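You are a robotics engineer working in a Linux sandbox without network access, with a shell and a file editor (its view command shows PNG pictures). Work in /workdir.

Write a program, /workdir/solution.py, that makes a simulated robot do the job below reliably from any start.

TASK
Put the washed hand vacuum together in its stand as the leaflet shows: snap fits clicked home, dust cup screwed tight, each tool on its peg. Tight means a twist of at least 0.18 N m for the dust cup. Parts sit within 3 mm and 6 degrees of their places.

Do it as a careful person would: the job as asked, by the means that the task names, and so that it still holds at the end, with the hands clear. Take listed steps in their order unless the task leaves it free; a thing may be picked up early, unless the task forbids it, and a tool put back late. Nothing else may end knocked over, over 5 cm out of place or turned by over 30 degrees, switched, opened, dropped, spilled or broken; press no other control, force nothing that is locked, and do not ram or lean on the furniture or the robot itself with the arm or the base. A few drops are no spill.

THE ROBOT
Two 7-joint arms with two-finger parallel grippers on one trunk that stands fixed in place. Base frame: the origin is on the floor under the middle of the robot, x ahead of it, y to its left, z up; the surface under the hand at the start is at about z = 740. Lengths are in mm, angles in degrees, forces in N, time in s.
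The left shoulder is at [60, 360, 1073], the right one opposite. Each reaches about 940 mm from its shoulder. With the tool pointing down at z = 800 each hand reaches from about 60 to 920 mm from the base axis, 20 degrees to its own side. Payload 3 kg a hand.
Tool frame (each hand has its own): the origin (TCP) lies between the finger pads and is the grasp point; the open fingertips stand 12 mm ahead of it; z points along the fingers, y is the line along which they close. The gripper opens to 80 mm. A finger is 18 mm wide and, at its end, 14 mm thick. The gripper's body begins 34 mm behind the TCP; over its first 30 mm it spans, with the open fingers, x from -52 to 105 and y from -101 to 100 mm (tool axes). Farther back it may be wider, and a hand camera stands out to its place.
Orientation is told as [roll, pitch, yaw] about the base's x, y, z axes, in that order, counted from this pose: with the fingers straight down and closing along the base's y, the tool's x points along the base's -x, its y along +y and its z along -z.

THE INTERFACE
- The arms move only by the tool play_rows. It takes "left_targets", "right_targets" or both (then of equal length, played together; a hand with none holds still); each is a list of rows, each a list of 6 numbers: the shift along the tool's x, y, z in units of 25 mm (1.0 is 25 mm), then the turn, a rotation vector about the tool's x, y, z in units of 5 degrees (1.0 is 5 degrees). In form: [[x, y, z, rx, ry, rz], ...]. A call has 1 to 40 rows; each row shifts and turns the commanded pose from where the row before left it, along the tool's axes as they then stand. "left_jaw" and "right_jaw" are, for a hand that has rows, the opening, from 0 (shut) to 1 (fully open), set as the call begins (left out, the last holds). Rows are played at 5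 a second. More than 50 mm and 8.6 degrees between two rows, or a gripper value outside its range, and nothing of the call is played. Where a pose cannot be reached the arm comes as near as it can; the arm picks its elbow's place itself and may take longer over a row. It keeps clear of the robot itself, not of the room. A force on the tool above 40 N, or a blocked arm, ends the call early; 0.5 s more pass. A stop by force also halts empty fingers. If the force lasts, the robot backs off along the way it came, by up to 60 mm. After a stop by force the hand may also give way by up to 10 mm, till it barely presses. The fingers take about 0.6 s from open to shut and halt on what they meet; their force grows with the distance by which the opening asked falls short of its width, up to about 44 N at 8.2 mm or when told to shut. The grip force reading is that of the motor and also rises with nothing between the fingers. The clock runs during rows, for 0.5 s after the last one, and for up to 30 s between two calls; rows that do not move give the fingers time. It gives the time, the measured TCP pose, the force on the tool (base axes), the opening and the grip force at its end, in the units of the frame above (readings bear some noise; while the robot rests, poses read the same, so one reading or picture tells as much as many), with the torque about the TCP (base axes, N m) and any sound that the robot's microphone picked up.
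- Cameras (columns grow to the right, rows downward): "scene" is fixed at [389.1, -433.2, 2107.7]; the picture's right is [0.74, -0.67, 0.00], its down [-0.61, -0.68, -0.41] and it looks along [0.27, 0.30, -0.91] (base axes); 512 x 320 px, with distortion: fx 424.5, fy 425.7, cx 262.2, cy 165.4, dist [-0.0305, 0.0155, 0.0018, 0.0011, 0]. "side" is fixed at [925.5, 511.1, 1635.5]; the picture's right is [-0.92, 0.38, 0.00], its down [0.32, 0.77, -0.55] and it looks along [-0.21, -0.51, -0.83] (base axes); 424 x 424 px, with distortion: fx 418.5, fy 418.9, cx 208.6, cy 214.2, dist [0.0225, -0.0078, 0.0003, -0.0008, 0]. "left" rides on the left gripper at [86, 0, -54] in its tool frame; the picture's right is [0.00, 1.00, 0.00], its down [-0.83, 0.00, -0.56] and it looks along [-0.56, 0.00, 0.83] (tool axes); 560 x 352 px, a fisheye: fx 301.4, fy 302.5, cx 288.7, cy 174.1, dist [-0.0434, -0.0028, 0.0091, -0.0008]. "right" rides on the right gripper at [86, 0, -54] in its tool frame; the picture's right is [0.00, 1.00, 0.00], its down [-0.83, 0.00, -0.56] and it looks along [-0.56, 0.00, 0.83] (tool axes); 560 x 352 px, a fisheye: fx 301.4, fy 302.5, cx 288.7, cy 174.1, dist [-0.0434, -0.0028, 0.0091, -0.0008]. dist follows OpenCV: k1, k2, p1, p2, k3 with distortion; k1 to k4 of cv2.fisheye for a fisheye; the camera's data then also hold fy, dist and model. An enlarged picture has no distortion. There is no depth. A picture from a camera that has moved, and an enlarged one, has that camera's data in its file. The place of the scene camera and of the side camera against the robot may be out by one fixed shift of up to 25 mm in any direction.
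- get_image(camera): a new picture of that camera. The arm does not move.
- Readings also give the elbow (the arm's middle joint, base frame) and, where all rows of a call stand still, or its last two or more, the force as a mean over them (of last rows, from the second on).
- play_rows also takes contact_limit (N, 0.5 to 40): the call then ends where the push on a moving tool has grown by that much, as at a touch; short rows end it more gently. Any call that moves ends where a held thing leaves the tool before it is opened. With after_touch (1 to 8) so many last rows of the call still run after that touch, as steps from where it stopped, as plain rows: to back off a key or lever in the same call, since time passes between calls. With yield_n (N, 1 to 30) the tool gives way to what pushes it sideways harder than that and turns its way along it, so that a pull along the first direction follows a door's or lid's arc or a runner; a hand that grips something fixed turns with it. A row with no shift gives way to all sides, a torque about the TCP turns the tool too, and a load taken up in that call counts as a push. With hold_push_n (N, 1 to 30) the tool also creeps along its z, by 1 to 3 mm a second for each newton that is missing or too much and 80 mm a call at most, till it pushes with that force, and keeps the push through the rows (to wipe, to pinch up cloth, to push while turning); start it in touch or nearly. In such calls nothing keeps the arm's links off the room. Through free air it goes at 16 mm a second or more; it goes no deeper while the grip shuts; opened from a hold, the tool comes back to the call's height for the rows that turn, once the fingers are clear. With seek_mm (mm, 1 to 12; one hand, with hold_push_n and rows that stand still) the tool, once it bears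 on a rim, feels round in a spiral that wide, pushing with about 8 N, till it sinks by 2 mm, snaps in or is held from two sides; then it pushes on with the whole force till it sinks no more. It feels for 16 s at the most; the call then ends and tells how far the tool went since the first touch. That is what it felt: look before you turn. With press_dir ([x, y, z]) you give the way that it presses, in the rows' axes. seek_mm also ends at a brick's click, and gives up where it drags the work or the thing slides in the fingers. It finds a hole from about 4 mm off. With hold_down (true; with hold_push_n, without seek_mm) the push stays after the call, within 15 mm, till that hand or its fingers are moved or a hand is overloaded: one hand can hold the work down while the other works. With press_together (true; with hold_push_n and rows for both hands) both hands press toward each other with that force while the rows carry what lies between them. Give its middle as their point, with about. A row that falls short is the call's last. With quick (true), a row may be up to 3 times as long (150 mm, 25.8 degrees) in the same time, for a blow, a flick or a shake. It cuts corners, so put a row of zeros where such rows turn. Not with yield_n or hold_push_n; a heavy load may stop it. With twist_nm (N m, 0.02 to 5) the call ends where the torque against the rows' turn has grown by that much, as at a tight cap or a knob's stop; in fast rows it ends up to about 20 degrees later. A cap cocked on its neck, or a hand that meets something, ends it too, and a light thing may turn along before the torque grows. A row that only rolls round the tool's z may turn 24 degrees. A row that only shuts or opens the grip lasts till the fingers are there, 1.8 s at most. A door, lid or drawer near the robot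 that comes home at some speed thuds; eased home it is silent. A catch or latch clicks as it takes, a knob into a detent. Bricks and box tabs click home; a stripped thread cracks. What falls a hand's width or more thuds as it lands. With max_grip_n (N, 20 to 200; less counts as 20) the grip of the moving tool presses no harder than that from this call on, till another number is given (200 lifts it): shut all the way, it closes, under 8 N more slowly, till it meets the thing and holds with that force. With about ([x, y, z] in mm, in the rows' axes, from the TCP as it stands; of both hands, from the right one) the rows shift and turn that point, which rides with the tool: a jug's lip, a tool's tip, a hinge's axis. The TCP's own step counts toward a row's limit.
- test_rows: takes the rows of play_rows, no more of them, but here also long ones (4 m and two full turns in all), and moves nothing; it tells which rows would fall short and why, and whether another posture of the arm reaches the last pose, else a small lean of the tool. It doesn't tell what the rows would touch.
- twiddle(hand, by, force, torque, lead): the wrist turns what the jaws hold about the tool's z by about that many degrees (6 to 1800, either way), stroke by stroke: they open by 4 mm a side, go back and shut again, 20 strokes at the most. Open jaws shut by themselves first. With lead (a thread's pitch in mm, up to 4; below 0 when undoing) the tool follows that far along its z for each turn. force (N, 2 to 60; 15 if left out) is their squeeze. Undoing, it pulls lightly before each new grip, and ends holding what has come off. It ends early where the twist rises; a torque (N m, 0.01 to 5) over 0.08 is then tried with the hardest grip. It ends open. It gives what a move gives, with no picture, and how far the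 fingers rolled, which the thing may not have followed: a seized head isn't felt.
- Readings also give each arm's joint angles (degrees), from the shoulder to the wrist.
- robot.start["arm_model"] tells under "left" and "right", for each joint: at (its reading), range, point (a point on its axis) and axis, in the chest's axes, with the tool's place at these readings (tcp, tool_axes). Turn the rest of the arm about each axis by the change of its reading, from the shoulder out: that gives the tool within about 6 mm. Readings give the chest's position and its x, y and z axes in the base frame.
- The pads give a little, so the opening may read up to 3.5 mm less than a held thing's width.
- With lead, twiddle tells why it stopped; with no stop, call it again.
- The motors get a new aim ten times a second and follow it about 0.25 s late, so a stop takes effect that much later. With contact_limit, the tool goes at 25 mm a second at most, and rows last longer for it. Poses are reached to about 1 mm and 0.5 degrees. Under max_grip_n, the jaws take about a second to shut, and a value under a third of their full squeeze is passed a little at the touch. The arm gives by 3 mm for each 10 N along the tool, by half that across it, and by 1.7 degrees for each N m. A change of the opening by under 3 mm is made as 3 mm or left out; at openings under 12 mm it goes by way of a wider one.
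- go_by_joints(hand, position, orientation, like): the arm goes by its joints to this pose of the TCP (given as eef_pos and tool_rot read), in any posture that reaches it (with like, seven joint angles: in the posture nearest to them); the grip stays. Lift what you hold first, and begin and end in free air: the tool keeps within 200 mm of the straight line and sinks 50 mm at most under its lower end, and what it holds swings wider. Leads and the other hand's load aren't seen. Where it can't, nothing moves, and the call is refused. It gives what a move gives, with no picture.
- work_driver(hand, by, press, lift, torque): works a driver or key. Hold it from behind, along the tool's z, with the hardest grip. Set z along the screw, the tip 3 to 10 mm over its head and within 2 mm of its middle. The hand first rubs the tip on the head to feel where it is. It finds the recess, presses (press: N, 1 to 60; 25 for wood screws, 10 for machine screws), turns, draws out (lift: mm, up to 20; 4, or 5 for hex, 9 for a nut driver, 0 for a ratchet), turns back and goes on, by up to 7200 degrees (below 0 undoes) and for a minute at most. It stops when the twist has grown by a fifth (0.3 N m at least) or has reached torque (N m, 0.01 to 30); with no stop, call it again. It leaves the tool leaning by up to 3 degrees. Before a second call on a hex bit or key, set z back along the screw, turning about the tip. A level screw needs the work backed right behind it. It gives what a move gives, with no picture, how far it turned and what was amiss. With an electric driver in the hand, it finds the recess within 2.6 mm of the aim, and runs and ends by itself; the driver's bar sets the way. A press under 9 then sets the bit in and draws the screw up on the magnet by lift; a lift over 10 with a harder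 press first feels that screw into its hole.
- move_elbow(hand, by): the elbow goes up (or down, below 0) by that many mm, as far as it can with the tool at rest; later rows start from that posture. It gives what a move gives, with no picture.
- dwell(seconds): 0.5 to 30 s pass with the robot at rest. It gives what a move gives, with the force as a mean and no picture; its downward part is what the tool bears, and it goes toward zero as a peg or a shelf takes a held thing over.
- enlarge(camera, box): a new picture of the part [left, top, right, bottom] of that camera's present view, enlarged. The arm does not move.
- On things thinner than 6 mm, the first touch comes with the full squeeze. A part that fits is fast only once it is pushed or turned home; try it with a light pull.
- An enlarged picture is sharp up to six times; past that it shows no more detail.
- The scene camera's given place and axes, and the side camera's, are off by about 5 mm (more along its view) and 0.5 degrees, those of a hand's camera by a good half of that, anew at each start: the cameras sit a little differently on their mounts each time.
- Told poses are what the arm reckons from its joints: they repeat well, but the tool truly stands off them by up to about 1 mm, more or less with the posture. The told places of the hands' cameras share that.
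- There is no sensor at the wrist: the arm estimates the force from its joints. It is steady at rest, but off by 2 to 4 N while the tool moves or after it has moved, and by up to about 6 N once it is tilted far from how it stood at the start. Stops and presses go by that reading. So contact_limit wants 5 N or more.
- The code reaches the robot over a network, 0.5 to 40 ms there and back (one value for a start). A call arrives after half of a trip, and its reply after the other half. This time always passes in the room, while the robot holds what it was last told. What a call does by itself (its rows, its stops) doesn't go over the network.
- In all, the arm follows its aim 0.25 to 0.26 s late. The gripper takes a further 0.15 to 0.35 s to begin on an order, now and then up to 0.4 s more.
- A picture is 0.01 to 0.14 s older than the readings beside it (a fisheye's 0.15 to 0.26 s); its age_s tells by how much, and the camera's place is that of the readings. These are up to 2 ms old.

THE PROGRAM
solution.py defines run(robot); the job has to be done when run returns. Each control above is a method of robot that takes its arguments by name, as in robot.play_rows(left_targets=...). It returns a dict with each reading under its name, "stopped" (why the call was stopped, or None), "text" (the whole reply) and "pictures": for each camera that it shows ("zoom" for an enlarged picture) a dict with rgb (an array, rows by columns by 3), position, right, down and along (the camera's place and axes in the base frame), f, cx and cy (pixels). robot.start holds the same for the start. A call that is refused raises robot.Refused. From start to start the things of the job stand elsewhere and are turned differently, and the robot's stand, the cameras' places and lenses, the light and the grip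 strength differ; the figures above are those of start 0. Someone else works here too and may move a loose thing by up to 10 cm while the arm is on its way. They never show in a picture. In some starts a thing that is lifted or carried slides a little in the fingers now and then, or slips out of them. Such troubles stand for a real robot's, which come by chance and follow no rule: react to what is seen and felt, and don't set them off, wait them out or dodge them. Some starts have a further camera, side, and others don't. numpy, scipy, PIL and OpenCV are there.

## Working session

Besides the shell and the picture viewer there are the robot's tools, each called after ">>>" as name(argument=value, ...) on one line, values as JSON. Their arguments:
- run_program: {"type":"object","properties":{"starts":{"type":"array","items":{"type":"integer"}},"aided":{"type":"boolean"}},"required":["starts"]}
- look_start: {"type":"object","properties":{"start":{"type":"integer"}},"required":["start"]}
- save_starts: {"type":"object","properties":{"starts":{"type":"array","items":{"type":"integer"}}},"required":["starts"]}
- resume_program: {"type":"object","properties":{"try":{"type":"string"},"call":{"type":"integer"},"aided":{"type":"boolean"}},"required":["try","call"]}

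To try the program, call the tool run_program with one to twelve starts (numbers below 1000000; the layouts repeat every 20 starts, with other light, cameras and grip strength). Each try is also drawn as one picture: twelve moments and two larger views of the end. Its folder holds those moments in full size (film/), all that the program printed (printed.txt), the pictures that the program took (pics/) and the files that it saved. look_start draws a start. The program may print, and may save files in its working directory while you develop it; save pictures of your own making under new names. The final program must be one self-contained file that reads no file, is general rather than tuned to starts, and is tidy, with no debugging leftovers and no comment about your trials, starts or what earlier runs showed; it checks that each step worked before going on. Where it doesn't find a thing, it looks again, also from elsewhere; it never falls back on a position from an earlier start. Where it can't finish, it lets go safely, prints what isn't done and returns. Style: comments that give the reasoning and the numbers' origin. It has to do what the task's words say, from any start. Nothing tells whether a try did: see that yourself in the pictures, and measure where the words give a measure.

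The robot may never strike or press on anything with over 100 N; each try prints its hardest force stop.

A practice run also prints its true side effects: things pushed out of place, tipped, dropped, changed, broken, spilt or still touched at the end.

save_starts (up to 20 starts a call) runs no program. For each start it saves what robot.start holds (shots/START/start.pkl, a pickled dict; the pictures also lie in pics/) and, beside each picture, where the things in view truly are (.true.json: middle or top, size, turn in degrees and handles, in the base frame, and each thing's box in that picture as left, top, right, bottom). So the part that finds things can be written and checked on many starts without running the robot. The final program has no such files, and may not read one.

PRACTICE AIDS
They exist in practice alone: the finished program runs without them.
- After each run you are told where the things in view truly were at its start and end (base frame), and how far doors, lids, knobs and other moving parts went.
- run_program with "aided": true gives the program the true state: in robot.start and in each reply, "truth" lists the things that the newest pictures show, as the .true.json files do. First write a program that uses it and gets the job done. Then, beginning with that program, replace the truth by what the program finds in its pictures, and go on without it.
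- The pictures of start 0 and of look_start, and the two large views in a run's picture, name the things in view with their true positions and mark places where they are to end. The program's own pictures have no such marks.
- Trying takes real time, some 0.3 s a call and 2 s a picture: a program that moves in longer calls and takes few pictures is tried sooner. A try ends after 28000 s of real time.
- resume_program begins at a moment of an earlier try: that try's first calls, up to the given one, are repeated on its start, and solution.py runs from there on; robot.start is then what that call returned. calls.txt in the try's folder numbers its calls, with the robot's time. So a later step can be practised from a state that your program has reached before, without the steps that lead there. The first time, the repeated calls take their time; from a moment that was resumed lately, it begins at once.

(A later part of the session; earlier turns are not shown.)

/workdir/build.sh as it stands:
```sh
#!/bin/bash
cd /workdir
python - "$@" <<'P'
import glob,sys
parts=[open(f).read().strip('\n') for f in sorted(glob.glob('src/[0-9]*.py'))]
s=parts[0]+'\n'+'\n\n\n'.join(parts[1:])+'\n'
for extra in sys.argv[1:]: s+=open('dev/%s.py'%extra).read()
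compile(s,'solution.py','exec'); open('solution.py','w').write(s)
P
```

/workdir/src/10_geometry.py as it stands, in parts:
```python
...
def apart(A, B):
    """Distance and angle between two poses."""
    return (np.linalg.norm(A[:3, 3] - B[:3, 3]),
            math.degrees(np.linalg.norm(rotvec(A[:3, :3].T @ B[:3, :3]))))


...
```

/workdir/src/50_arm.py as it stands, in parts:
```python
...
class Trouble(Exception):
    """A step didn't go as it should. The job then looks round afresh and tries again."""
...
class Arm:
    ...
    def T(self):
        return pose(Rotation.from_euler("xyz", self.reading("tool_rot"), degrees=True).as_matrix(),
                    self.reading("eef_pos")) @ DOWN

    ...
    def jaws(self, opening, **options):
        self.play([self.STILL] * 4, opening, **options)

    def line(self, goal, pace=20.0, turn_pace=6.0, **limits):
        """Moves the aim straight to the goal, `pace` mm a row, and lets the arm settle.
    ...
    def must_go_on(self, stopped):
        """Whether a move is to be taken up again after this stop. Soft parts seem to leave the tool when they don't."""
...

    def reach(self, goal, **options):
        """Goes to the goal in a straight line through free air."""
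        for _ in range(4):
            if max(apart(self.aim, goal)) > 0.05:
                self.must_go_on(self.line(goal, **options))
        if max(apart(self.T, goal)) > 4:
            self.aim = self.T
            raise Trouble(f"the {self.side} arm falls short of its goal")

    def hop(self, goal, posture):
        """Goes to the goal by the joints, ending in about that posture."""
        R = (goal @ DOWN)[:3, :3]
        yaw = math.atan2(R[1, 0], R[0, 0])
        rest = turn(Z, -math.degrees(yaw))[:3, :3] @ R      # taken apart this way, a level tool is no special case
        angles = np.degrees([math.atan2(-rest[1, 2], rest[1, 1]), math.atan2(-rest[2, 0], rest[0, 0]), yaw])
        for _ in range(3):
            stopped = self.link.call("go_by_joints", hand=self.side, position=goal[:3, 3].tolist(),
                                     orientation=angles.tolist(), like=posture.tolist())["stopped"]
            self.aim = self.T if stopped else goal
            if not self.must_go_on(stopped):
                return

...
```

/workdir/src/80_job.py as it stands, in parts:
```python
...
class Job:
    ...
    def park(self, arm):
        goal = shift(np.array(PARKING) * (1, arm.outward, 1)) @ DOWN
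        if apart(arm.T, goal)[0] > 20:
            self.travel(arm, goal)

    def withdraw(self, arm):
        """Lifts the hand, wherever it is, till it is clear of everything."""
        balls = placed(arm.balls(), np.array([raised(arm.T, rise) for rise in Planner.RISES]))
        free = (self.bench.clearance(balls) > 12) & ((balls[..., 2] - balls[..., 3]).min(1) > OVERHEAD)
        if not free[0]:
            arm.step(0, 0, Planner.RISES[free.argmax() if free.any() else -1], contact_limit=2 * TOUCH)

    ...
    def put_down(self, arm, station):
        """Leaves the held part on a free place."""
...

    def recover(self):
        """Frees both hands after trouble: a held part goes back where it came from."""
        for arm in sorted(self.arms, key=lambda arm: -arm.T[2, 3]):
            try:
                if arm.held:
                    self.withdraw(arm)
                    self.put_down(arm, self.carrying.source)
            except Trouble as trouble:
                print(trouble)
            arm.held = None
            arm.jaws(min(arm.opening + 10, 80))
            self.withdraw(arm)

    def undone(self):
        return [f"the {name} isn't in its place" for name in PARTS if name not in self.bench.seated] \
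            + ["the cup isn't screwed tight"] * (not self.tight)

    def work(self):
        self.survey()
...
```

```bash
cd /workdir && python - <<'E'
import re
p='src/50_arm.py'; s=open(p).read()
old=s[s.index('    def reach(self, goal'):s.index('    def hop(self')]
new='''    def reach(self, goal, **options):
        """Goes to the goal in a straight line through free air."""
        for _ in range(4):
            if max(apart(self.aim, goal)) > 0.05 and self.must_go_on(self.line(goal, **options)):
                continue
            if max(apart(self.T, goal)) < 1.3:
                return
            self.aim = self.T       # more than the joints' steps explain: the robot's aim isn't the one reckoned here
        if max(apart(self.T, goal)) > 4:
            raise Trouble(f"the {self.side} arm falls short of its goal")

'''
s=s.replace(old,new); open(p,'w').write(s)
p='src/80_job.py'; s=open(p).read()
old=s[s.index('    def recover(self)'):s.index('    def undone(self)')]
new='''    def recover(self):
        """Frees both hands after trouble, the upper one first. A held part goes back where it came from."""
        for arm in sorted(self.arms, key=lambda arm: -arm.T[2, 3]):
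            try:
                if arm.held:
                    self.withdraw(arm)
                    self.put_down(arm, self.carrying.source)
            except Trouble as trouble:
                print(trouble)
            try:
                arm.held = None
                arm.jaws(min(arm.opening + 10, 80))
                self.withdraw(arm)
                self.park(arm)
            except Trouble as trouble:
                print(trouble)

'''
s=s.replace(old,new); open(p,'w').write(s)
E
./build.sh debug
```

```text
(no output)
```

>>> run_program(starts=[9,0], aided=true)

```text
start 9: the program ran to its end; ended at 1281 s after 744 calls; force stops 0; side effects: none; picture: runs/030_start9/film.png
truly, at the start (base frame, mm): battery pack middle [753.0, 224.0, 780.0], turned -95.0 degrees; sealing ring middle [660.0, 132.0, 760.0], turned -95.0 degrees; foam sleeve middle [580.0, 255.0, 764.0], turned 1.0 degrees; mesh strainer middle [741.0, 94.0, 768.0], turned -128.0 degrees; extension tube middle [630.0, -443.0, 796.0], turned -173.0 degrees; crevice nozzle middle [605.0, -345.0, 788.0], turned -176.0 degrees; dusting brush middle [576.0, -460.0, 772.0], turned 41.0 degrees; mattress nozzle middle [679.0, -407.0, 775.0], turned -30.0 degrees; motor unit middle [669.0, 232.0, 787.0], turned -95.0 degrees; pleated filter middle [740.0, 171.0, 758.0], turned -101.0 degrees; dust cup middle [746.0, -368.0, 782.0], turned -87.0 degrees; nose cone middle [767.0, -435.0, 765.0], turned -81.0 degrees; vacuum parts tray middle [664.0, 182.0, 751.0], turned -95.0 degrees; nozzle tray middle [664.0, -423.0, 745.0], turned -87.0 degrees; vacuum stand middle [678.0, -130.0, 763.0], turned -90.0 degrees
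truly, at the end (base frame, mm): battery pack middle [678.0, -35.0, 794.0], turned -95.0 degrees; sealing ring middle [678.0, -35.0, 876.0], turned -96.0 degrees; foam sleeve middle [678.0, -35.0, 906.0], turned -16.0 degrees; mesh strainer middle [678.0, -36.0, 911.0], turned -128.0 degrees; extension tube middle [630.0, -443.0, 796.0], turned -173.0 degrees; crevice nozzle middle [605.0, -345.0, 788.0], turned -176.0 degrees; dusting brush middle [678.0, -195.0, 786.0], turned -124.0 degrees; mattress nozzle middle [678.0, -240.0, 789.0], turned -90.0 degrees; motor unit middle [678.0, -35.0, 859.0], turned -111.0 degrees; pleated filter middle [678.0, -35.0, 908.0], turned 47.0 degrees; dust cup middle [678.0, -35.0, 914.0], turned -77.0 degrees; nose cone middle [678.0, -35.0, 960.0], turned -50.0 degrees; nozzle tray middle [664.0, -423.0, 745.0], turned -87.0 degrees
the foam isn't where it was
the fingers closed to 12 mm on the crevice
the fingers closed to 12 mm on the crevice
the fingers closed to 12 mm on the crevice
the fingers closed to 12 mm on the crevice
the fingers closed to 12 mm on the crevice
Not done: the crevice isn't in its place; the tube isn't in its place

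start 0: the program ran to its end; ended at 1286 s after 790 calls; force stops 0; side effects: none; picture: runs/030_start0/film.png
truly, at the start (base frame, mm): battery pack middle [825.0, 358.0, 780.0], turned 67.0 degrees; sealing ring middle [761.0, 222.0, 760.0], turned -84.0 degrees; foam sleeve middle [666.0, 312.0, 764.0], turned -84.0 degrees; mesh strainer middle [664.0, 200.0, 768.0], turned -160.0 degrees; extension tube middle [819.0, -249.0, 796.0], turned -167.0 degrees; crevice nozzle middle [785.0, -319.0, 788.0], turned -13.0 degrees; dusting brush middle [717.0, -256.0, 772.0], turned 91.0 degrees; mattress nozzle middle [891.0, -448.0, 769.0], turned -29.0 degrees; motor unit middle [728.0, 305.0, 770.0], turned 150.0 degrees; pleated filter middle [830.0, 263.0, 758.0], turned -5.0 degrees; dust cup middle [846.0, -307.0, 771.0], turned 98.0 degrees; nose cone middle [652.0, -302.0, 765.0], turned -91.0 degrees; nozzle tray middle [753.0, -330.0, 745.0], turned -90.0 degrees; vacuum parts tray middle [756.0, 271.0, 751.0], turned -84.0 degrees; vacuum stand middle [778.0, -30.0, 763.0], turned -90.0 degrees
truly, at the end (base frame, mm): battery pack middle [779.0, 65.0, 794.0], turned 38.0 degrees; sealing ring middle [778.0, 65.0, 876.0], turned -101.0 degrees; foam sleeve middle [655.0, 204.0, 764.0], turned -90.0 degrees; mesh strainer middle [656.0, 204.0, 768.0], turned -150.0 degrees; extension tube middle [819.0, -249.0, 796.0], turned -167.0 degrees; crevice nozzle middle [785.0, -319.0, 788.0], turned -13.0 degrees; dusting brush middle [717.0, -256.0, 772.0], turned 91.0 degrees; mattress nozzle middle [891.0, -448.0, 769.0], turned -29.0 degrees; motor unit middle [779.0, 65.0, 859.0], turned 93.0 degrees; pleated filter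 middle [779.0, 65.0, 908.0], turned 174.0 degrees; dust cup middle [846.0, -307.0, 771.0], turned 98.0 degrees; nose cone middle [652.0, -302.0, 765.0], turned -91.0 degrees
the filter isn't where it was
the filter doesn't go in
the filter doesn't go in
the foam isn't where it was
the foam isn't where it was
the left arm was stopped in row 6 (left hand): the force on the tool changed by as much as was asked; the commanded pose now lies on the row's line, as far along as the tool got
the foam isn't where it was
Not done: the strainer isn't in its place; the cup isn't in its place; the cone isn't in its place; the mattress isn't in its place; the brush isn't in its place; the crevice isn't in its place; the tube isn't in its place; the cup isn't screwed tight
```

```bash
cd /workdir && grep -v '^[0-9]* go_b' runs/030_start9/log.txt | awk '/>> screw_cup/{p=1} p' | cut -c1-200 | sed -n '38,190p'
```

```text
354 play r n4 [677.5, -34.4, 939.5] [0.3, 0.1, 75.1] F [-0.6, -0.1, 4.8] Tz -0.13 w 48.4 30.2 
355 play r n19 [677.3, -34.8, 939.1] [0.3, -0.2, 30.3] F [1.4, 0.0, 1.5] Tz 0.0 w 48.4 30.3 
356 play r n19 [677.8, -35.2, 938.5] [0.4, 0.1, -14.7] F [1.3, 0.2, 3.1] Tz -0.06 w 48.4 30.3 
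357 play r n4 [677.3, -35.3, 939.0] [0.4, 0.0, -14.6] F [1.9, -0.1, 1.1] Tz 0.05 w 48.4 30.6 
358 play r n4 [677.3, -34.8, 939.9] [0.1, 0.1, -15.0] F [-0.2, 0.0, -0.4] Tz 0.05 w 57.4 0.1 
359 play r n15 [677.3, -34.1, 940.9] [0.3, 0.1, 75.1] F [0.4, 0.1, -1.6] Tz -0.17 w 57.4 0.2 
360 play r n4 [677.3, -34.4, 938.9] [0.0, -0.3, 75.1] F [-1.2, -1.1, -1.5] Tz -0.11 w 57.4 0.0 
361 play r n4 [677.4, -34.6, 939.0] [-0.1, -0.3, 75.1] F [-0.8, -0.9, -0.7] Tz -0.17 w 48.3 30.0 
362 play r n4 [677.6, -34.5, 939.0] [0.0, -0.3, 75.1] F [-1.0, -1.2, 3.2] Tz -0.16 w 48.3 29.8 
363 play r n19 [677.6, -34.4, 938.6] [-0.1, -0.3, 30.3] F [1.6, 1.2, 5.3] Tz -0.01 w 48.3 30.2 
364 play r n4 [677.8, -34.2, 938.6] [-0.1, -0.2, 30.3] F [0.0, -0.5, 6.4] Tz -0.02 w 48.3 30.1 
365 play r n19 [677.8, -34.6, 938.1] [0.0, -0.3, -14.8] F [-0.2, -0.8, 2.7] Tz -0.05 w 48.3 29.7 
366 play r n4 [677.5, -34.3, 938.1] [0.0, -0.3, -14.8] F [0.9, -1.3, -0.1] Tz -0.06 w 48.3 29.8 
367 play r n4 [677.3, -34.4, 938.5] [0.2, -0.1, -14.8] F [-1.3, -1.0, -0.6] Tz -0.11 w 57.3 0.1 
368 play r n15 [677.1, -34.1, 939.7] [0.0, 0.0, 75.2] F [0.0, -1.2, -0.1] Tz -0.11 w 57.3 0.0 
369 play r n4 [677.3, -34.2, 939.8] [0.0, 0.0, 75.2] F [0.0, -1.0, 0.0] Tz -0.13 w 48.3 30.2 
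370 play r n4 [677.5, -34.1, 939.8] [0.0, 0.0, 75.2] F [-0.6, -1.3, 4.6] Tz -0.13 w 48.3 30.1 
371 play r n19 [677.4, -33.9, 939.7] [0.1, -0.3, 70.2] F [0.1, 0.6, -0.7] Tz -0.25 w 48.3 30.1 stopped in row 4 (right hand): the torque grew by the amount asked; the commanded pose is now the measure
372 play r n4 [677.6, -34.1, 939.7] [0.1, -0.2, 69.5] F [-0.1, -0.5, -0.1] Tz 0.09 w 48.3 30.2 
373 play r n4 [677.6, -34.2, 939.7] [0.1, -0.2, 68.5] F [0.2, -0.5, -0.5] Tz 0.45 w 48.3 29.9 
374 play r n4 [677.7, -34.1, 940.6] [0.0, -0.2, 68.4] F [0.4, -0.3, -6.1] Tz 0.35 w 48.3 29.9 
375 play r n4 [677.4, -34.5, 940.6] [0.0, -0.3, 68.4] F [-0.5, -0.8, -1.4] Tz 0.0 w 57.3 0.1 
376 play r n6 [677.3, -34.5, 990.3] [0.0, -0.3, 67.9] F [0.3, 0.2, 0.4] Tz -0.14 w 57.3 0.1 
377 play r n4 [677.0, -34.5, 987.3] [0.3, 0.1, 67.0] F [-0.9, -0.2, 0.0] Tz -0.12 w 57.3 0.0 
381 play r n3 [420.2, -419.6, 1059.8] [0.0, 0.0, 0.2] F [-0.5, -1.0, -0.2] Tz -0.02 w 57.3 0.1 
382 play l n4 [672.2, -38.0, 832.7] [0.3, 85.7, -150.2] F [-3.5, -1.6, 0.8] Tz -0.16 w 61.2 0.0 
383 play l n12 [672.2, -37.0, 997.7] [0.3, 85.7, -150.2] F [-2.3, -2.3, -1.1] Tz -0.1 w 61.2 0.0 
>> install cone cpu 57
>> take cone cost 0.2 rise 130 48 grasp [0.0, 0.0, 41.5, 0.0, 0.0, -1.0] cpu 57
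387 play l n3 [420.3, 420.0, 1060.3] [-0.1, 0.0, 0.0] F [-1.2, -0.2, 1.0] Tz 0.05 w 61.2 0.1 
388 play r n4 [420.0, -420.1, 1060.0] [0.0, 0.0, 0.2] F [-0.4, -0.9, -1.8] Tz -0.11 w 28.3 0.1 
392 play r n3 [766.7, -435.8, 917.5] [0.0, -0.1, 0.2] F [0.8, 0.5, 0.0] Tz 0.1 w 28.3 0.1 
   fit 72 cone share 0.81 at [767.2, -434.5, 765.1] tilt 0.1 moved [0.8, 1.4, 0.1] 0.0 deg | truth [767.0, -435.0, 765.0] 0 err [0.2, 0.5, 0.1]
394 play r n8 [767.2, -434.9, 819.4] [0.0, -0.1, 0.2] F [-0.1, -0.8, -0.5] Tz 0.1 w 28.3 0.1 
   fit 73 cone share 0.77 at [767.2, -434.5, 765.2] tilt 0.1 moved [0.0, -0.0, 0.1] 0.0 deg | truth [767.0, -435.0, 765.0] 0 err [0.2, 0.5, 0.2]
   fit 74 cone share 0.79 at [767.2, -434.5, 765.3] tilt 0.1 moved [-0.1, 0.0, 0.1] 0.0 deg | truth [767.0, -435.0, 765.0] 0 err [0.2, 0.5, 0.3]
396 play r n10 [767.2, -434.5, 788.1] [0.0, -0.1, 0.2] F [-0.1, -1.1, -1.0] Tz -0.05 w 28.3 0.0 
397 play r n4 [767.2, -434.5, 788.1] [0.0, -0.1, 0.2] F [0.1, -0.8, -0.7] Tz -0.04 w 16.8 30.2 
398 play r n10 [766.9, -434.4, 802.0] [0.0, -0.1, 0.2] F [-0.1, -0.1, -1.3] Tz -0.05 w 16.8 30.5 
399 play r n9 [767.1, -434.5, 918.1] [0.0, -0.1, 0.2] F [-0.1, -1.3, -0.1] Tz -0.02 w 16.8 29.8 
   fit 75 cone share 0.68 at [767.0, -433.8, 895.7] tilt 0.1 moved [-0.1, 0.7, 0.1] 0.2 deg | truth [767.0, -434.0, 895.0] 0 err [0.0, 0.2, 0.7]
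<< take True
>> insert right cpu 58
402 play r n3 [677.8, -35.1, 1030.6] [0.1, -0.2, 29.9] F [-1.6, -1.8, 0.7] Tz -0.02 w 16.8 30.6 
   fit 76 cone share 0.63 at [677.2, -34.8, 1007.8] tilt 0.1 moved [-0.3, -0.3, -0.4] 0.1 deg | truth [677.0, -35.0, 1008.0] 0 err [0.2, 0.2, -0.2]
   fit 77 cup share 0.65 at [677.0, -34.0, 914.4] tilt 0.0 moved [-0.3, 0.6, 0.1] 0.0 deg | truth [678.0, -35.0, 914.0] 0 err [-1.0, 1.0, 0.4]
404 play r n4 [677.1, -34.3, 1031.5] [0.1, -0.2, 30.0] F [-2.3, -2.5, 0.3] Tz -0.02 w 16.8 30.1 
405 play r n5 [677.4, -34.0, 999.3] [0.1, -0.2, 29.9] F [-0.8, -1.2, -0.7] Tz -0.08 w 16.8 30.3 
   fit 78 cone share 0.65 at [676.6, -33.7, 976.5] tilt 0.1 moved [-0.1, 0.0, -0.1] 0.2 deg | truth [677.0, -34.0, 976.0] 0 err [-0.4, 0.3, 0.5]
   fit 79 cup share 0.71 at [677.5, -34.6, 914.5] tilt 0.0 moved [0.5, -0.5, 0.1] 0.0 deg | truth [678.0, -35.0, 914.0] 0 err [-0.5, 0.4, 0.5]
407 play r n4 [677.8, -34.9, 996.3] [0.1, -0.3, 29.9] F [0.3, -0.8, -1.9] Tz 0.0 w 16.8 29.5 
408 play r n12 [678.4, -34.8, 984.4] [0.1, -0.3, 29.9] F [-1.0, -1.1, 3.5] Tz -0.05 w 16.8 30.1 
>> press right snap cpu 58
409 play r n4 [678.7, -34.6, 984.3] [0.1, -0.4, 29.9] F [-1.5, -1.4, 7.2] Tz -0.05 w 16.8 29.6 
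410 play r n4 [678.6, -34.7, 984.2] [0.1, -0.5, 29.9] F [-0.9, -1.5, 10.1] Tz -0.04 w 16.8 30.2 
411 play r n4 [678.9, -34.5, 984.2] [0.1, -0.7, 29.9] F [-1.3, -1.6, 14.7] Tz -0.04 w 16.8 30.2 
412 play r n4 [678.8, -34.7, 983.9] [0.1, -0.9, 29.9] F [-1.4, -0.9, 16.6] Tz -0.05 w 16.9 29.3 
413 play r n4 [678.7, -34.1, 983.9] [0.0, -1.0, 29.9] F [-0.7, -1.7, 19.2] Tz -0.07 w 16.9 30.3 
414 play r n4 [678.6, -34.6, 982.8] [0.0, -1.1, 29.9] F [-0.8, -0.9, 22.7] Tz -0.1 w 16.9 30.0  heard: snap
415 play r n4 [678.5, -34.8, 982.9] [0.0, -0.4, 29.9] F [0.2, -1.6, -0.3] Tz -0.14 w 16.9 30.1 
416 play r n4 [678.5, -34.8, 982.8] [0.0, -0.4, 29.9] F [0.0, -1.8, -0.4] Tz -0.13 w 24.9 0.0 
417 play r n6 [678.5, -34.9, 1030.3] [0.0, -0.4, 29.9] F [-0.6, 0.5, -1.1] Tz -0.02 w 24.9 0.0 
>> sits_home right cone cpu 59
   fit 80 cone share 0.71 at [677.5, -34.6, 960.7] tilt 0.1 moved [-0.0, -0.0, 0.2] 0.1 deg | truth [678.0, -35.0, 960.0] 0 err [-0.5, 0.4, 0.7]
<< sits_home True
>> install mattress cpu 59
>> take mattress cost 0.3 rise 130 130 grasp [0.0, 0.0, 62.0, 0.0, 0.0, -1.0] cpu 59
419 play r n4 [678.5, -34.9, 1030.3] [0.0, -0.4, 29.9] F [-0.7, 0.5, -1.3] Tz -0.02 w 24.9 0.1 
422 play r n3 [679.1, -407.5, 937.8] [-0.3, 0.2, 59.3] F [0.3, -0.1, 0.2] Tz 0.02 w 24.9 0.1 
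   fit 81 mattress share 0.78 at [678.5, -406.7, 775.2] tilt 0.1 moved [-0.4, 0.8, 0.1] 0.2 deg | truth [679.0, -407.0, 775.0] 0 err [-0.5, 0.3, 0.2]
424 play r n8 [678.1, -406.4, 840.2] [-0.2, 0.2, 59.8] F [-0.3, -0.4, 0.5] Tz -0.01 w 24.9 0.0 
   fit 82 mattress share 0.77 at [678.6, -406.5, 775.3] tilt 0.1 moved [0.1, 0.2, 0.1] 0.0 deg | truth [679.0, -407.0, 775.0] 0 err [-0.4, 0.5, 0.3]
   fit 83 mattress share 0.78 at [678.5, -406.7, 775.4] tilt 0.1 moved [-0.1, -0.1, 0.1] 0.0 deg | truth [679.0, -407.0, 775.0] 0 err [-0.5, 0.3, 0.4]
426 play r n10 [678.1, -406.8, 808.4] [-0.2, 0.2, 59.8] F [-1.0, -0.2, 0.3] Tz -0.01 w 24.9 0.1 
427 play r n4 [678.1, -406.8, 808.4] [-0.2, 0.2, 59.8] F [-1.2, 0.0, 0.4] Tz -0.02 w 15.0 29.3 
428 play r n10 [678.5, -406.6, 822.6] [-0.2, 0.2, 59.8] F [-0.2, 0.2, -0.1] Tz -0.04 w 15.0 29.6 
429 play r n9 [678.1, -406.6, 938.6] [-0.2, 0.2, 59.8] F [-1.2, 0.1, 0.3] Tz -0.01 w 15.0 29.8 
   fit 84 mattress share 0.80 at [677.7, -406.4, 906.0] tilt 0.4 moved [-0.4, 0.4, 0.4] 0.4 deg | truth [679.0, -406.0, 905.0] 0 err [-1.3, -0.4, 1.0]
<< take True
>> insert right cpu 59
433 play r n3 [677.4, -241.1, 951.6] [0.1, 0.6, 0.4] F [1.4, -0.7, -1.0] Tz -0.05 w 15.0 29.4 
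   fit 85 mattress share 0.83 at [677.3, -240.5, 919.1] tilt 0.3 moved [0.1, 0.0, 0.0] 0.1 deg | truth [678.0, -241.0, 918.0] 0 err [-0.7, 0.5, 1.1]
   fit 86 stand share 0.51 at [678.1, -129.8, 763.3] tilt 0.0 moved [0.4, 0.1, -0.2] 0.0 deg | truth [678.0, -130.0, 763.0] 0 err [0.1, 0.2, 0.3]
435 play r n4 [677.9, -240.9, 951.9] [0.2, 0.3, 0.1] F [0.6, 0.0, -0.7] Tz -0.06 w 15.0 29.8 
436 play r n9 [677.6, -241.1, 849.1] [0.2, 0.3, 0.1] F [-1.0, -1.9, -0.9] Tz -0.05 w 15.0 30.4 
   fit 87 mattress share 0.69 at [677.7, -240.4, 816.3] tilt 0.1 moved [0.0, -0.0, -0.3] 0.1 deg | truth [678.0, -241.0, 816.0] 0 err [-0.3, 0.6, 0.3]
   fit 88 stand share 0.59 at [677.9, -129.6, 763.3] tilt 0.0 moved [-0.2, 0.2, -0.0] 0.0 deg | truth [678.0, -130.0, 763.0] 0 err [-0.1, 0.4, 0.3]
438 play r n4 [677.6, -240.7, 845.5] [0.2, 0.3, 0.1] F [-1.4, -0.4, 0.1] Tz 0.01 w 15.0 29.9 
439 play r n20 [677.5, -240.8, 822.4] [0.2, 0.3, 0.1] F [-0.6, -0.1, 0.7] Tz -0.05 w 15.0 30.0 
>> press right cpu 60
440 play r n4 [677.5, -240.8, 822.4] [0.2, 0.3, 0.1] F [-0.9, -0.3, 0.6] Tz -0.05 w 15.0 30.1 
441 play r n4 [677.5, -240.8, 822.7] [0.2, 0.3, 0.1] F [-1.9, -0.6, 0.3] Tz -0.06 w 21.0 0.1 
442 play r n10 [677.2, -240.5, 953.4] [0.2, 0.3, 0.1] F [-0.8, 0.4, -0.7] Tz -0.08 w 21.0 0.0 
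>> sits_home right mattress cpu 60
   fit 89 mattress share 0.64 at [677.8, -240.0, 790.5] tilt 0.4 moved [0.0, -0.3, 1.3] 0.4 deg | truth [678.0, -240.0, 789.0] 0 err [-0.2, 0.0, 1.5]
<< sits_home True
>> install brush cpu 60
>> take brush cost 0.5 rise 130 130 grasp [0.0, 0.0, 46.0, 0.0, 0.0, -1.0] cpu 60
444 play r n4 [677.1, -240.5, 953.3] [0.2, 0.3, 0.1] F [-1.0, 0.4, -0.7] Tz -0.07 w 43.0 0.1 
447 play r n3 [575.7, -460.0, 922.3] [-0.2, -0.1, -134.7] F [-0.2, -0.7, -0.2] Tz 0.01 w 43.0 0.0 
   fit 90 brush share 0.84 at [576.0, -460.5, 772.1] tilt 0.1 moved [0.5, -0.4, 0.0] 0.0 deg | truth [576.0, -460.0, 772.0] 0 err [0.0, -0.5, 0.1]
449 play r n8 [575.4, -460.5, 823.9] [-0.2, -0.1, -134.7] F [-1.4, -0.2, -0.4] Tz 0.07 w 43.0 0.0 
   fit 91 brush share 0.82 at [576.1, -460.7, 772.2] tilt 0.1 moved [0.1, -0.3, 0.1] 0.0 deg | truth [576.0, -460.0, 772.0] 0 err [0.1, -0.7, 0.2]
   fit 92 brush share 0.82 at [576.1, -460.5, 772.4] tilt 0.1 moved [0.0, 0.2, 0.2] 0.0 deg | truth [576.0, -460.0, 772.0] 0 err [0.1, -0.5, 0.4]
451 play r n10 [575.3, -460.7, 792.7] [-0.2, -0.1, -134.7] F [-1.1, 0.1, 0.2] Tz -0.03 w 43.0 0.1 
452 play r n4 [575.3, -460.6, 792.7] [-0.2, -0.1, -135.1] F [-0.9, -0.1, -0.1] Tz -0.06 w 31.1 30.2 
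453 play r n10 [575.3, -460.8, 806.4] [-0.2, -0.1, -135.1] F [-0.1, 0.0, -0.3] Tz -0.01 w 31.1 30.3 
454 play r n9 [575.8, -460.8, 922.5] [-0.2, -0.1, -135.1] F [-0.4, 0.5, 0.2] Tz -0.07 w 31.1 29.8 
   fit 93 brush share 0.87 at [576.7, -460.6, 902.5] tilt 0.2 moved [1.0, 0.1, 0.0] 0.1 deg | truth [576.0, -460.0, 902.0] 0 err [0.7, -0.6, 0.5]
<< take True
>> insert right cpu 61
460 play r n3 [678.6, -194.4, 936.3] [-0.2, 0.0, 60.1] F [-0.4, -1.1, -0.2] Tz 0.11 w 31.1 29.9 
   fit 94 brush share 0.86 at [677.6, -194.8, 915.9] tilt 0.3 moved [-0.2, -0.0, -0.4] 0.1 deg | truth [678.0, -195.0, 916.0] 0 err [-0.4, 0.2, -0.1]
   fit 95 stand share 0.57 at [677.4, -129.8, 763.3] tilt 0.0 moved [-0.5, -0.2, 0.0] 0.1 deg | truth [678.0, -130.0, 763.0] 0 err [-0.6, 0.2, 0.3]
462 play r n4 [678.6, -194.4, 936.4] [-0.2, 0.0, 60.1] F [-0.3, -1.4, -0.3] Tz 0.1 w 31.1 29.7 
463 play r n9 [678.3, -194.8, 833.2] [-0.2, 0.0, 60.1] F [-1.1, 0.3, -0.6] Tz -0.07 w 31.1 29.9 
   fit 96 brush share 0.84 at [677.3, -195.2, 812.8] tilt 0.2 moved [-0.0, 0.0, -0.0] 0.1 deg | truth [678.0, -195.0, 812.0] 0 err [-0.7, -0.2, 0.8]
   fit 97 stand share 0.69 at [677.5, -129.8, 763.2] tilt 0.0 moved [0.1, -0.0, -0.0] 0.1 deg | truth [678.0, -130.0, 763.0] 0 err [-0.5, 0.2, 0.2]
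465 play r n4 [678.4, -194.8, 830.4] [-0.2, 0.0, 60.1] F [-0.8, -0.2, -0.6] Tz -0.06 w 31.1 30.2 
466 play r n20 [678.3, -194.4, 806.7] [-0.2, 0.0, 60.1] F [-0.1, -0.7, 0.8] Tz -0.05 w 31.1 29.8 
>> press right cpu 62
467 play r n4 [678.3, -194.4, 806.7] [-0.2, 0.0, 60.1] F [0.1, -0.4, -0.1] Tz -0.04 w 31.1 30.8 
468 play r n4 [678.3, -194.4, 806.7] [-0.2, 0.0, 60.1] F [0.0, -0.3, 0.0] Tz -0.04 w 40.1 0.0 
469 play r n10 [678.0, -194.8, 937.5] [-0.2, 0.0, 60.1] F [-0.4, 0.1, -0.9] Tz -0.12 w 40.1 0.1 
>> sits_home right brush cpu 62
   fit 98 brush share 0.87 at [677.4, -194.9, 786.4] tilt 0.1 moved [-0.1, -0.1, 0.2] 0.1 deg | truth [678.0, -195.0, 786.0] 0 err [-0.6, 0.1, 0.4]
<< sits_home True
>> install crevice cpu 62
>> take crevice cost 0.5 rise 130 130 grasp [0.0, 0.0, 76.0, 0.0, 0.0, -1.0] cpu 62
471 play r n4 [678.0, -194.8, 937.5] [-0.2, 0.0, 60.1] F [-0.7, 0.1, -1.0] Tz -0.11 w 20.1 0.1 
473 play r n3 [604.7, -345.0, 952.3] [-0.1, -0.1, 4.5] F [-1.0, -0.6, 0.0] Tz -0.04 w 20.1 0.1 
   fit 99 crevice share 0.86 at [604.8, -344.6, 788.7] tilt 0.1 moved [0.6, 0.6, 0.0] 0.6 deg | truth [605.0, -345.0, 788.0] 0 err [-0.2, 0.4, 0.7]
475 play r n8 [604.7, -345.3, 853.8] [-0.1, -0.1, 4.0] F [0.4, -0.2, 0.9] Tz 0.01 w 20.1 0.2 
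   fit 100 crevice share 0.93 at [604.6, -344.5, 788.7] tilt 0.1 moved [-0.2, 0.2, 0.0] 0.1 deg | truth [605.0, -345.0, 788.0] 0 err [-0.4, 0.5, 0.7]
   fit 101 crevice share 0.89 at [604.7, -344.5, 788.8] tilt 0.1 moved [0.1, -0.1, 0.0] 0.4 deg | truth [605.0, -345.0, 788.0] 0 err [-0.3, 0.5, 0.8]
477 play r n10 [604.9, -345.4, 821.9] [-0.1, 0.0, 3.5] F [-2.4, 0.0, 0.4] Tz -0.12 w 20.1 0.1 
478 play r n4 [604.9, -345.4, 822.0] [-0.1, 0.0, 3.5] F [-2.3, -0.3, 0.4] Tz -0.12 w 12.5 29.8 
!! TROUBLE in take the fingers closed to 12 mm on the crevice
!! TROUBLE in install the fingers closed to 12 mm on the crevice
>> recover cpu 63
479 play l n4 [420.0, 420.1, 1060.0] [-0.1, 0.0, 0.0] F [-0.2, -0.7, 0.9] Tz -0.2 w 71.2 0.0 
480 play r n4 [604.9, -345.4, 822.0] [-0.1, -0.1, 3.5] F [-2.5, 0.2, 0.3] Tz -0.12 w 22.6 0.0 
481 play r n7 [604.3, -344.3, 893.8] [-0.1, -0.1, 3.5] F [-0.7, -0.6, -0.7] Tz -0.05 w 22.6 0.0 
484 play r n3 [420.2, -420.1, 1060.3] [-0.2, 0.1, 0.0] F [0.1, -1.4, -0.4] Tz -0.02 w 22.6 0.0 
>> survey cpu 63
487 play l n3 [700.7, 450.0, 1020.0] [-0.2, 0.0, -89.7] F [-0.5, 1.0, 1.6] Tz 0.0 w 71.2 0.1 
490 play l n3 [720.0, 179.7, 1019.6] [-0.1, 0.0, -90.1] F [-1.3, 2.0, 1.4] Tz 0.13 w 71.2 0.0 
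494 play l n3 [639.9, 99.3, 1020.2] [0.2, -0.1, -0.3] F [0.6, 0.1, 1.1] Tz -0.17 w 71.2 0.0 
498 play l n3 [719.8, 30.9, 1019.7] [0.1, -0.2, 89.8] F [1.2, 0.4, 1.6] Tz -0.05 w 71.2 0.1 
501 play l n3 [700.1, 249.5, 1020.1] [0.0, -0.1, 90.0] F [-0.7, 0.7, 1.6] Tz 0.01 w 71.2 0.0 
505 play l n3 [580.3, 350.6, 1019.8] [0.0, -0.1, 0.2] F [0.1, 1.3, 0.8] Tz -0.03 w 71.2 0.0 
509 play l n3 [420.2, 419.6, 1060.4] [-0.1, -0.1, 0.1] F [0.2, 0.2, 1.7] Tz -0.13 w 71.2 0.1 
512 play r n3 [699.8, -449.7, 1020.1] [-0.1, 0.0, 90.0] F [-1.1, -0.5, -1.2] Tz -0.1 w 22.6 0.0 
```

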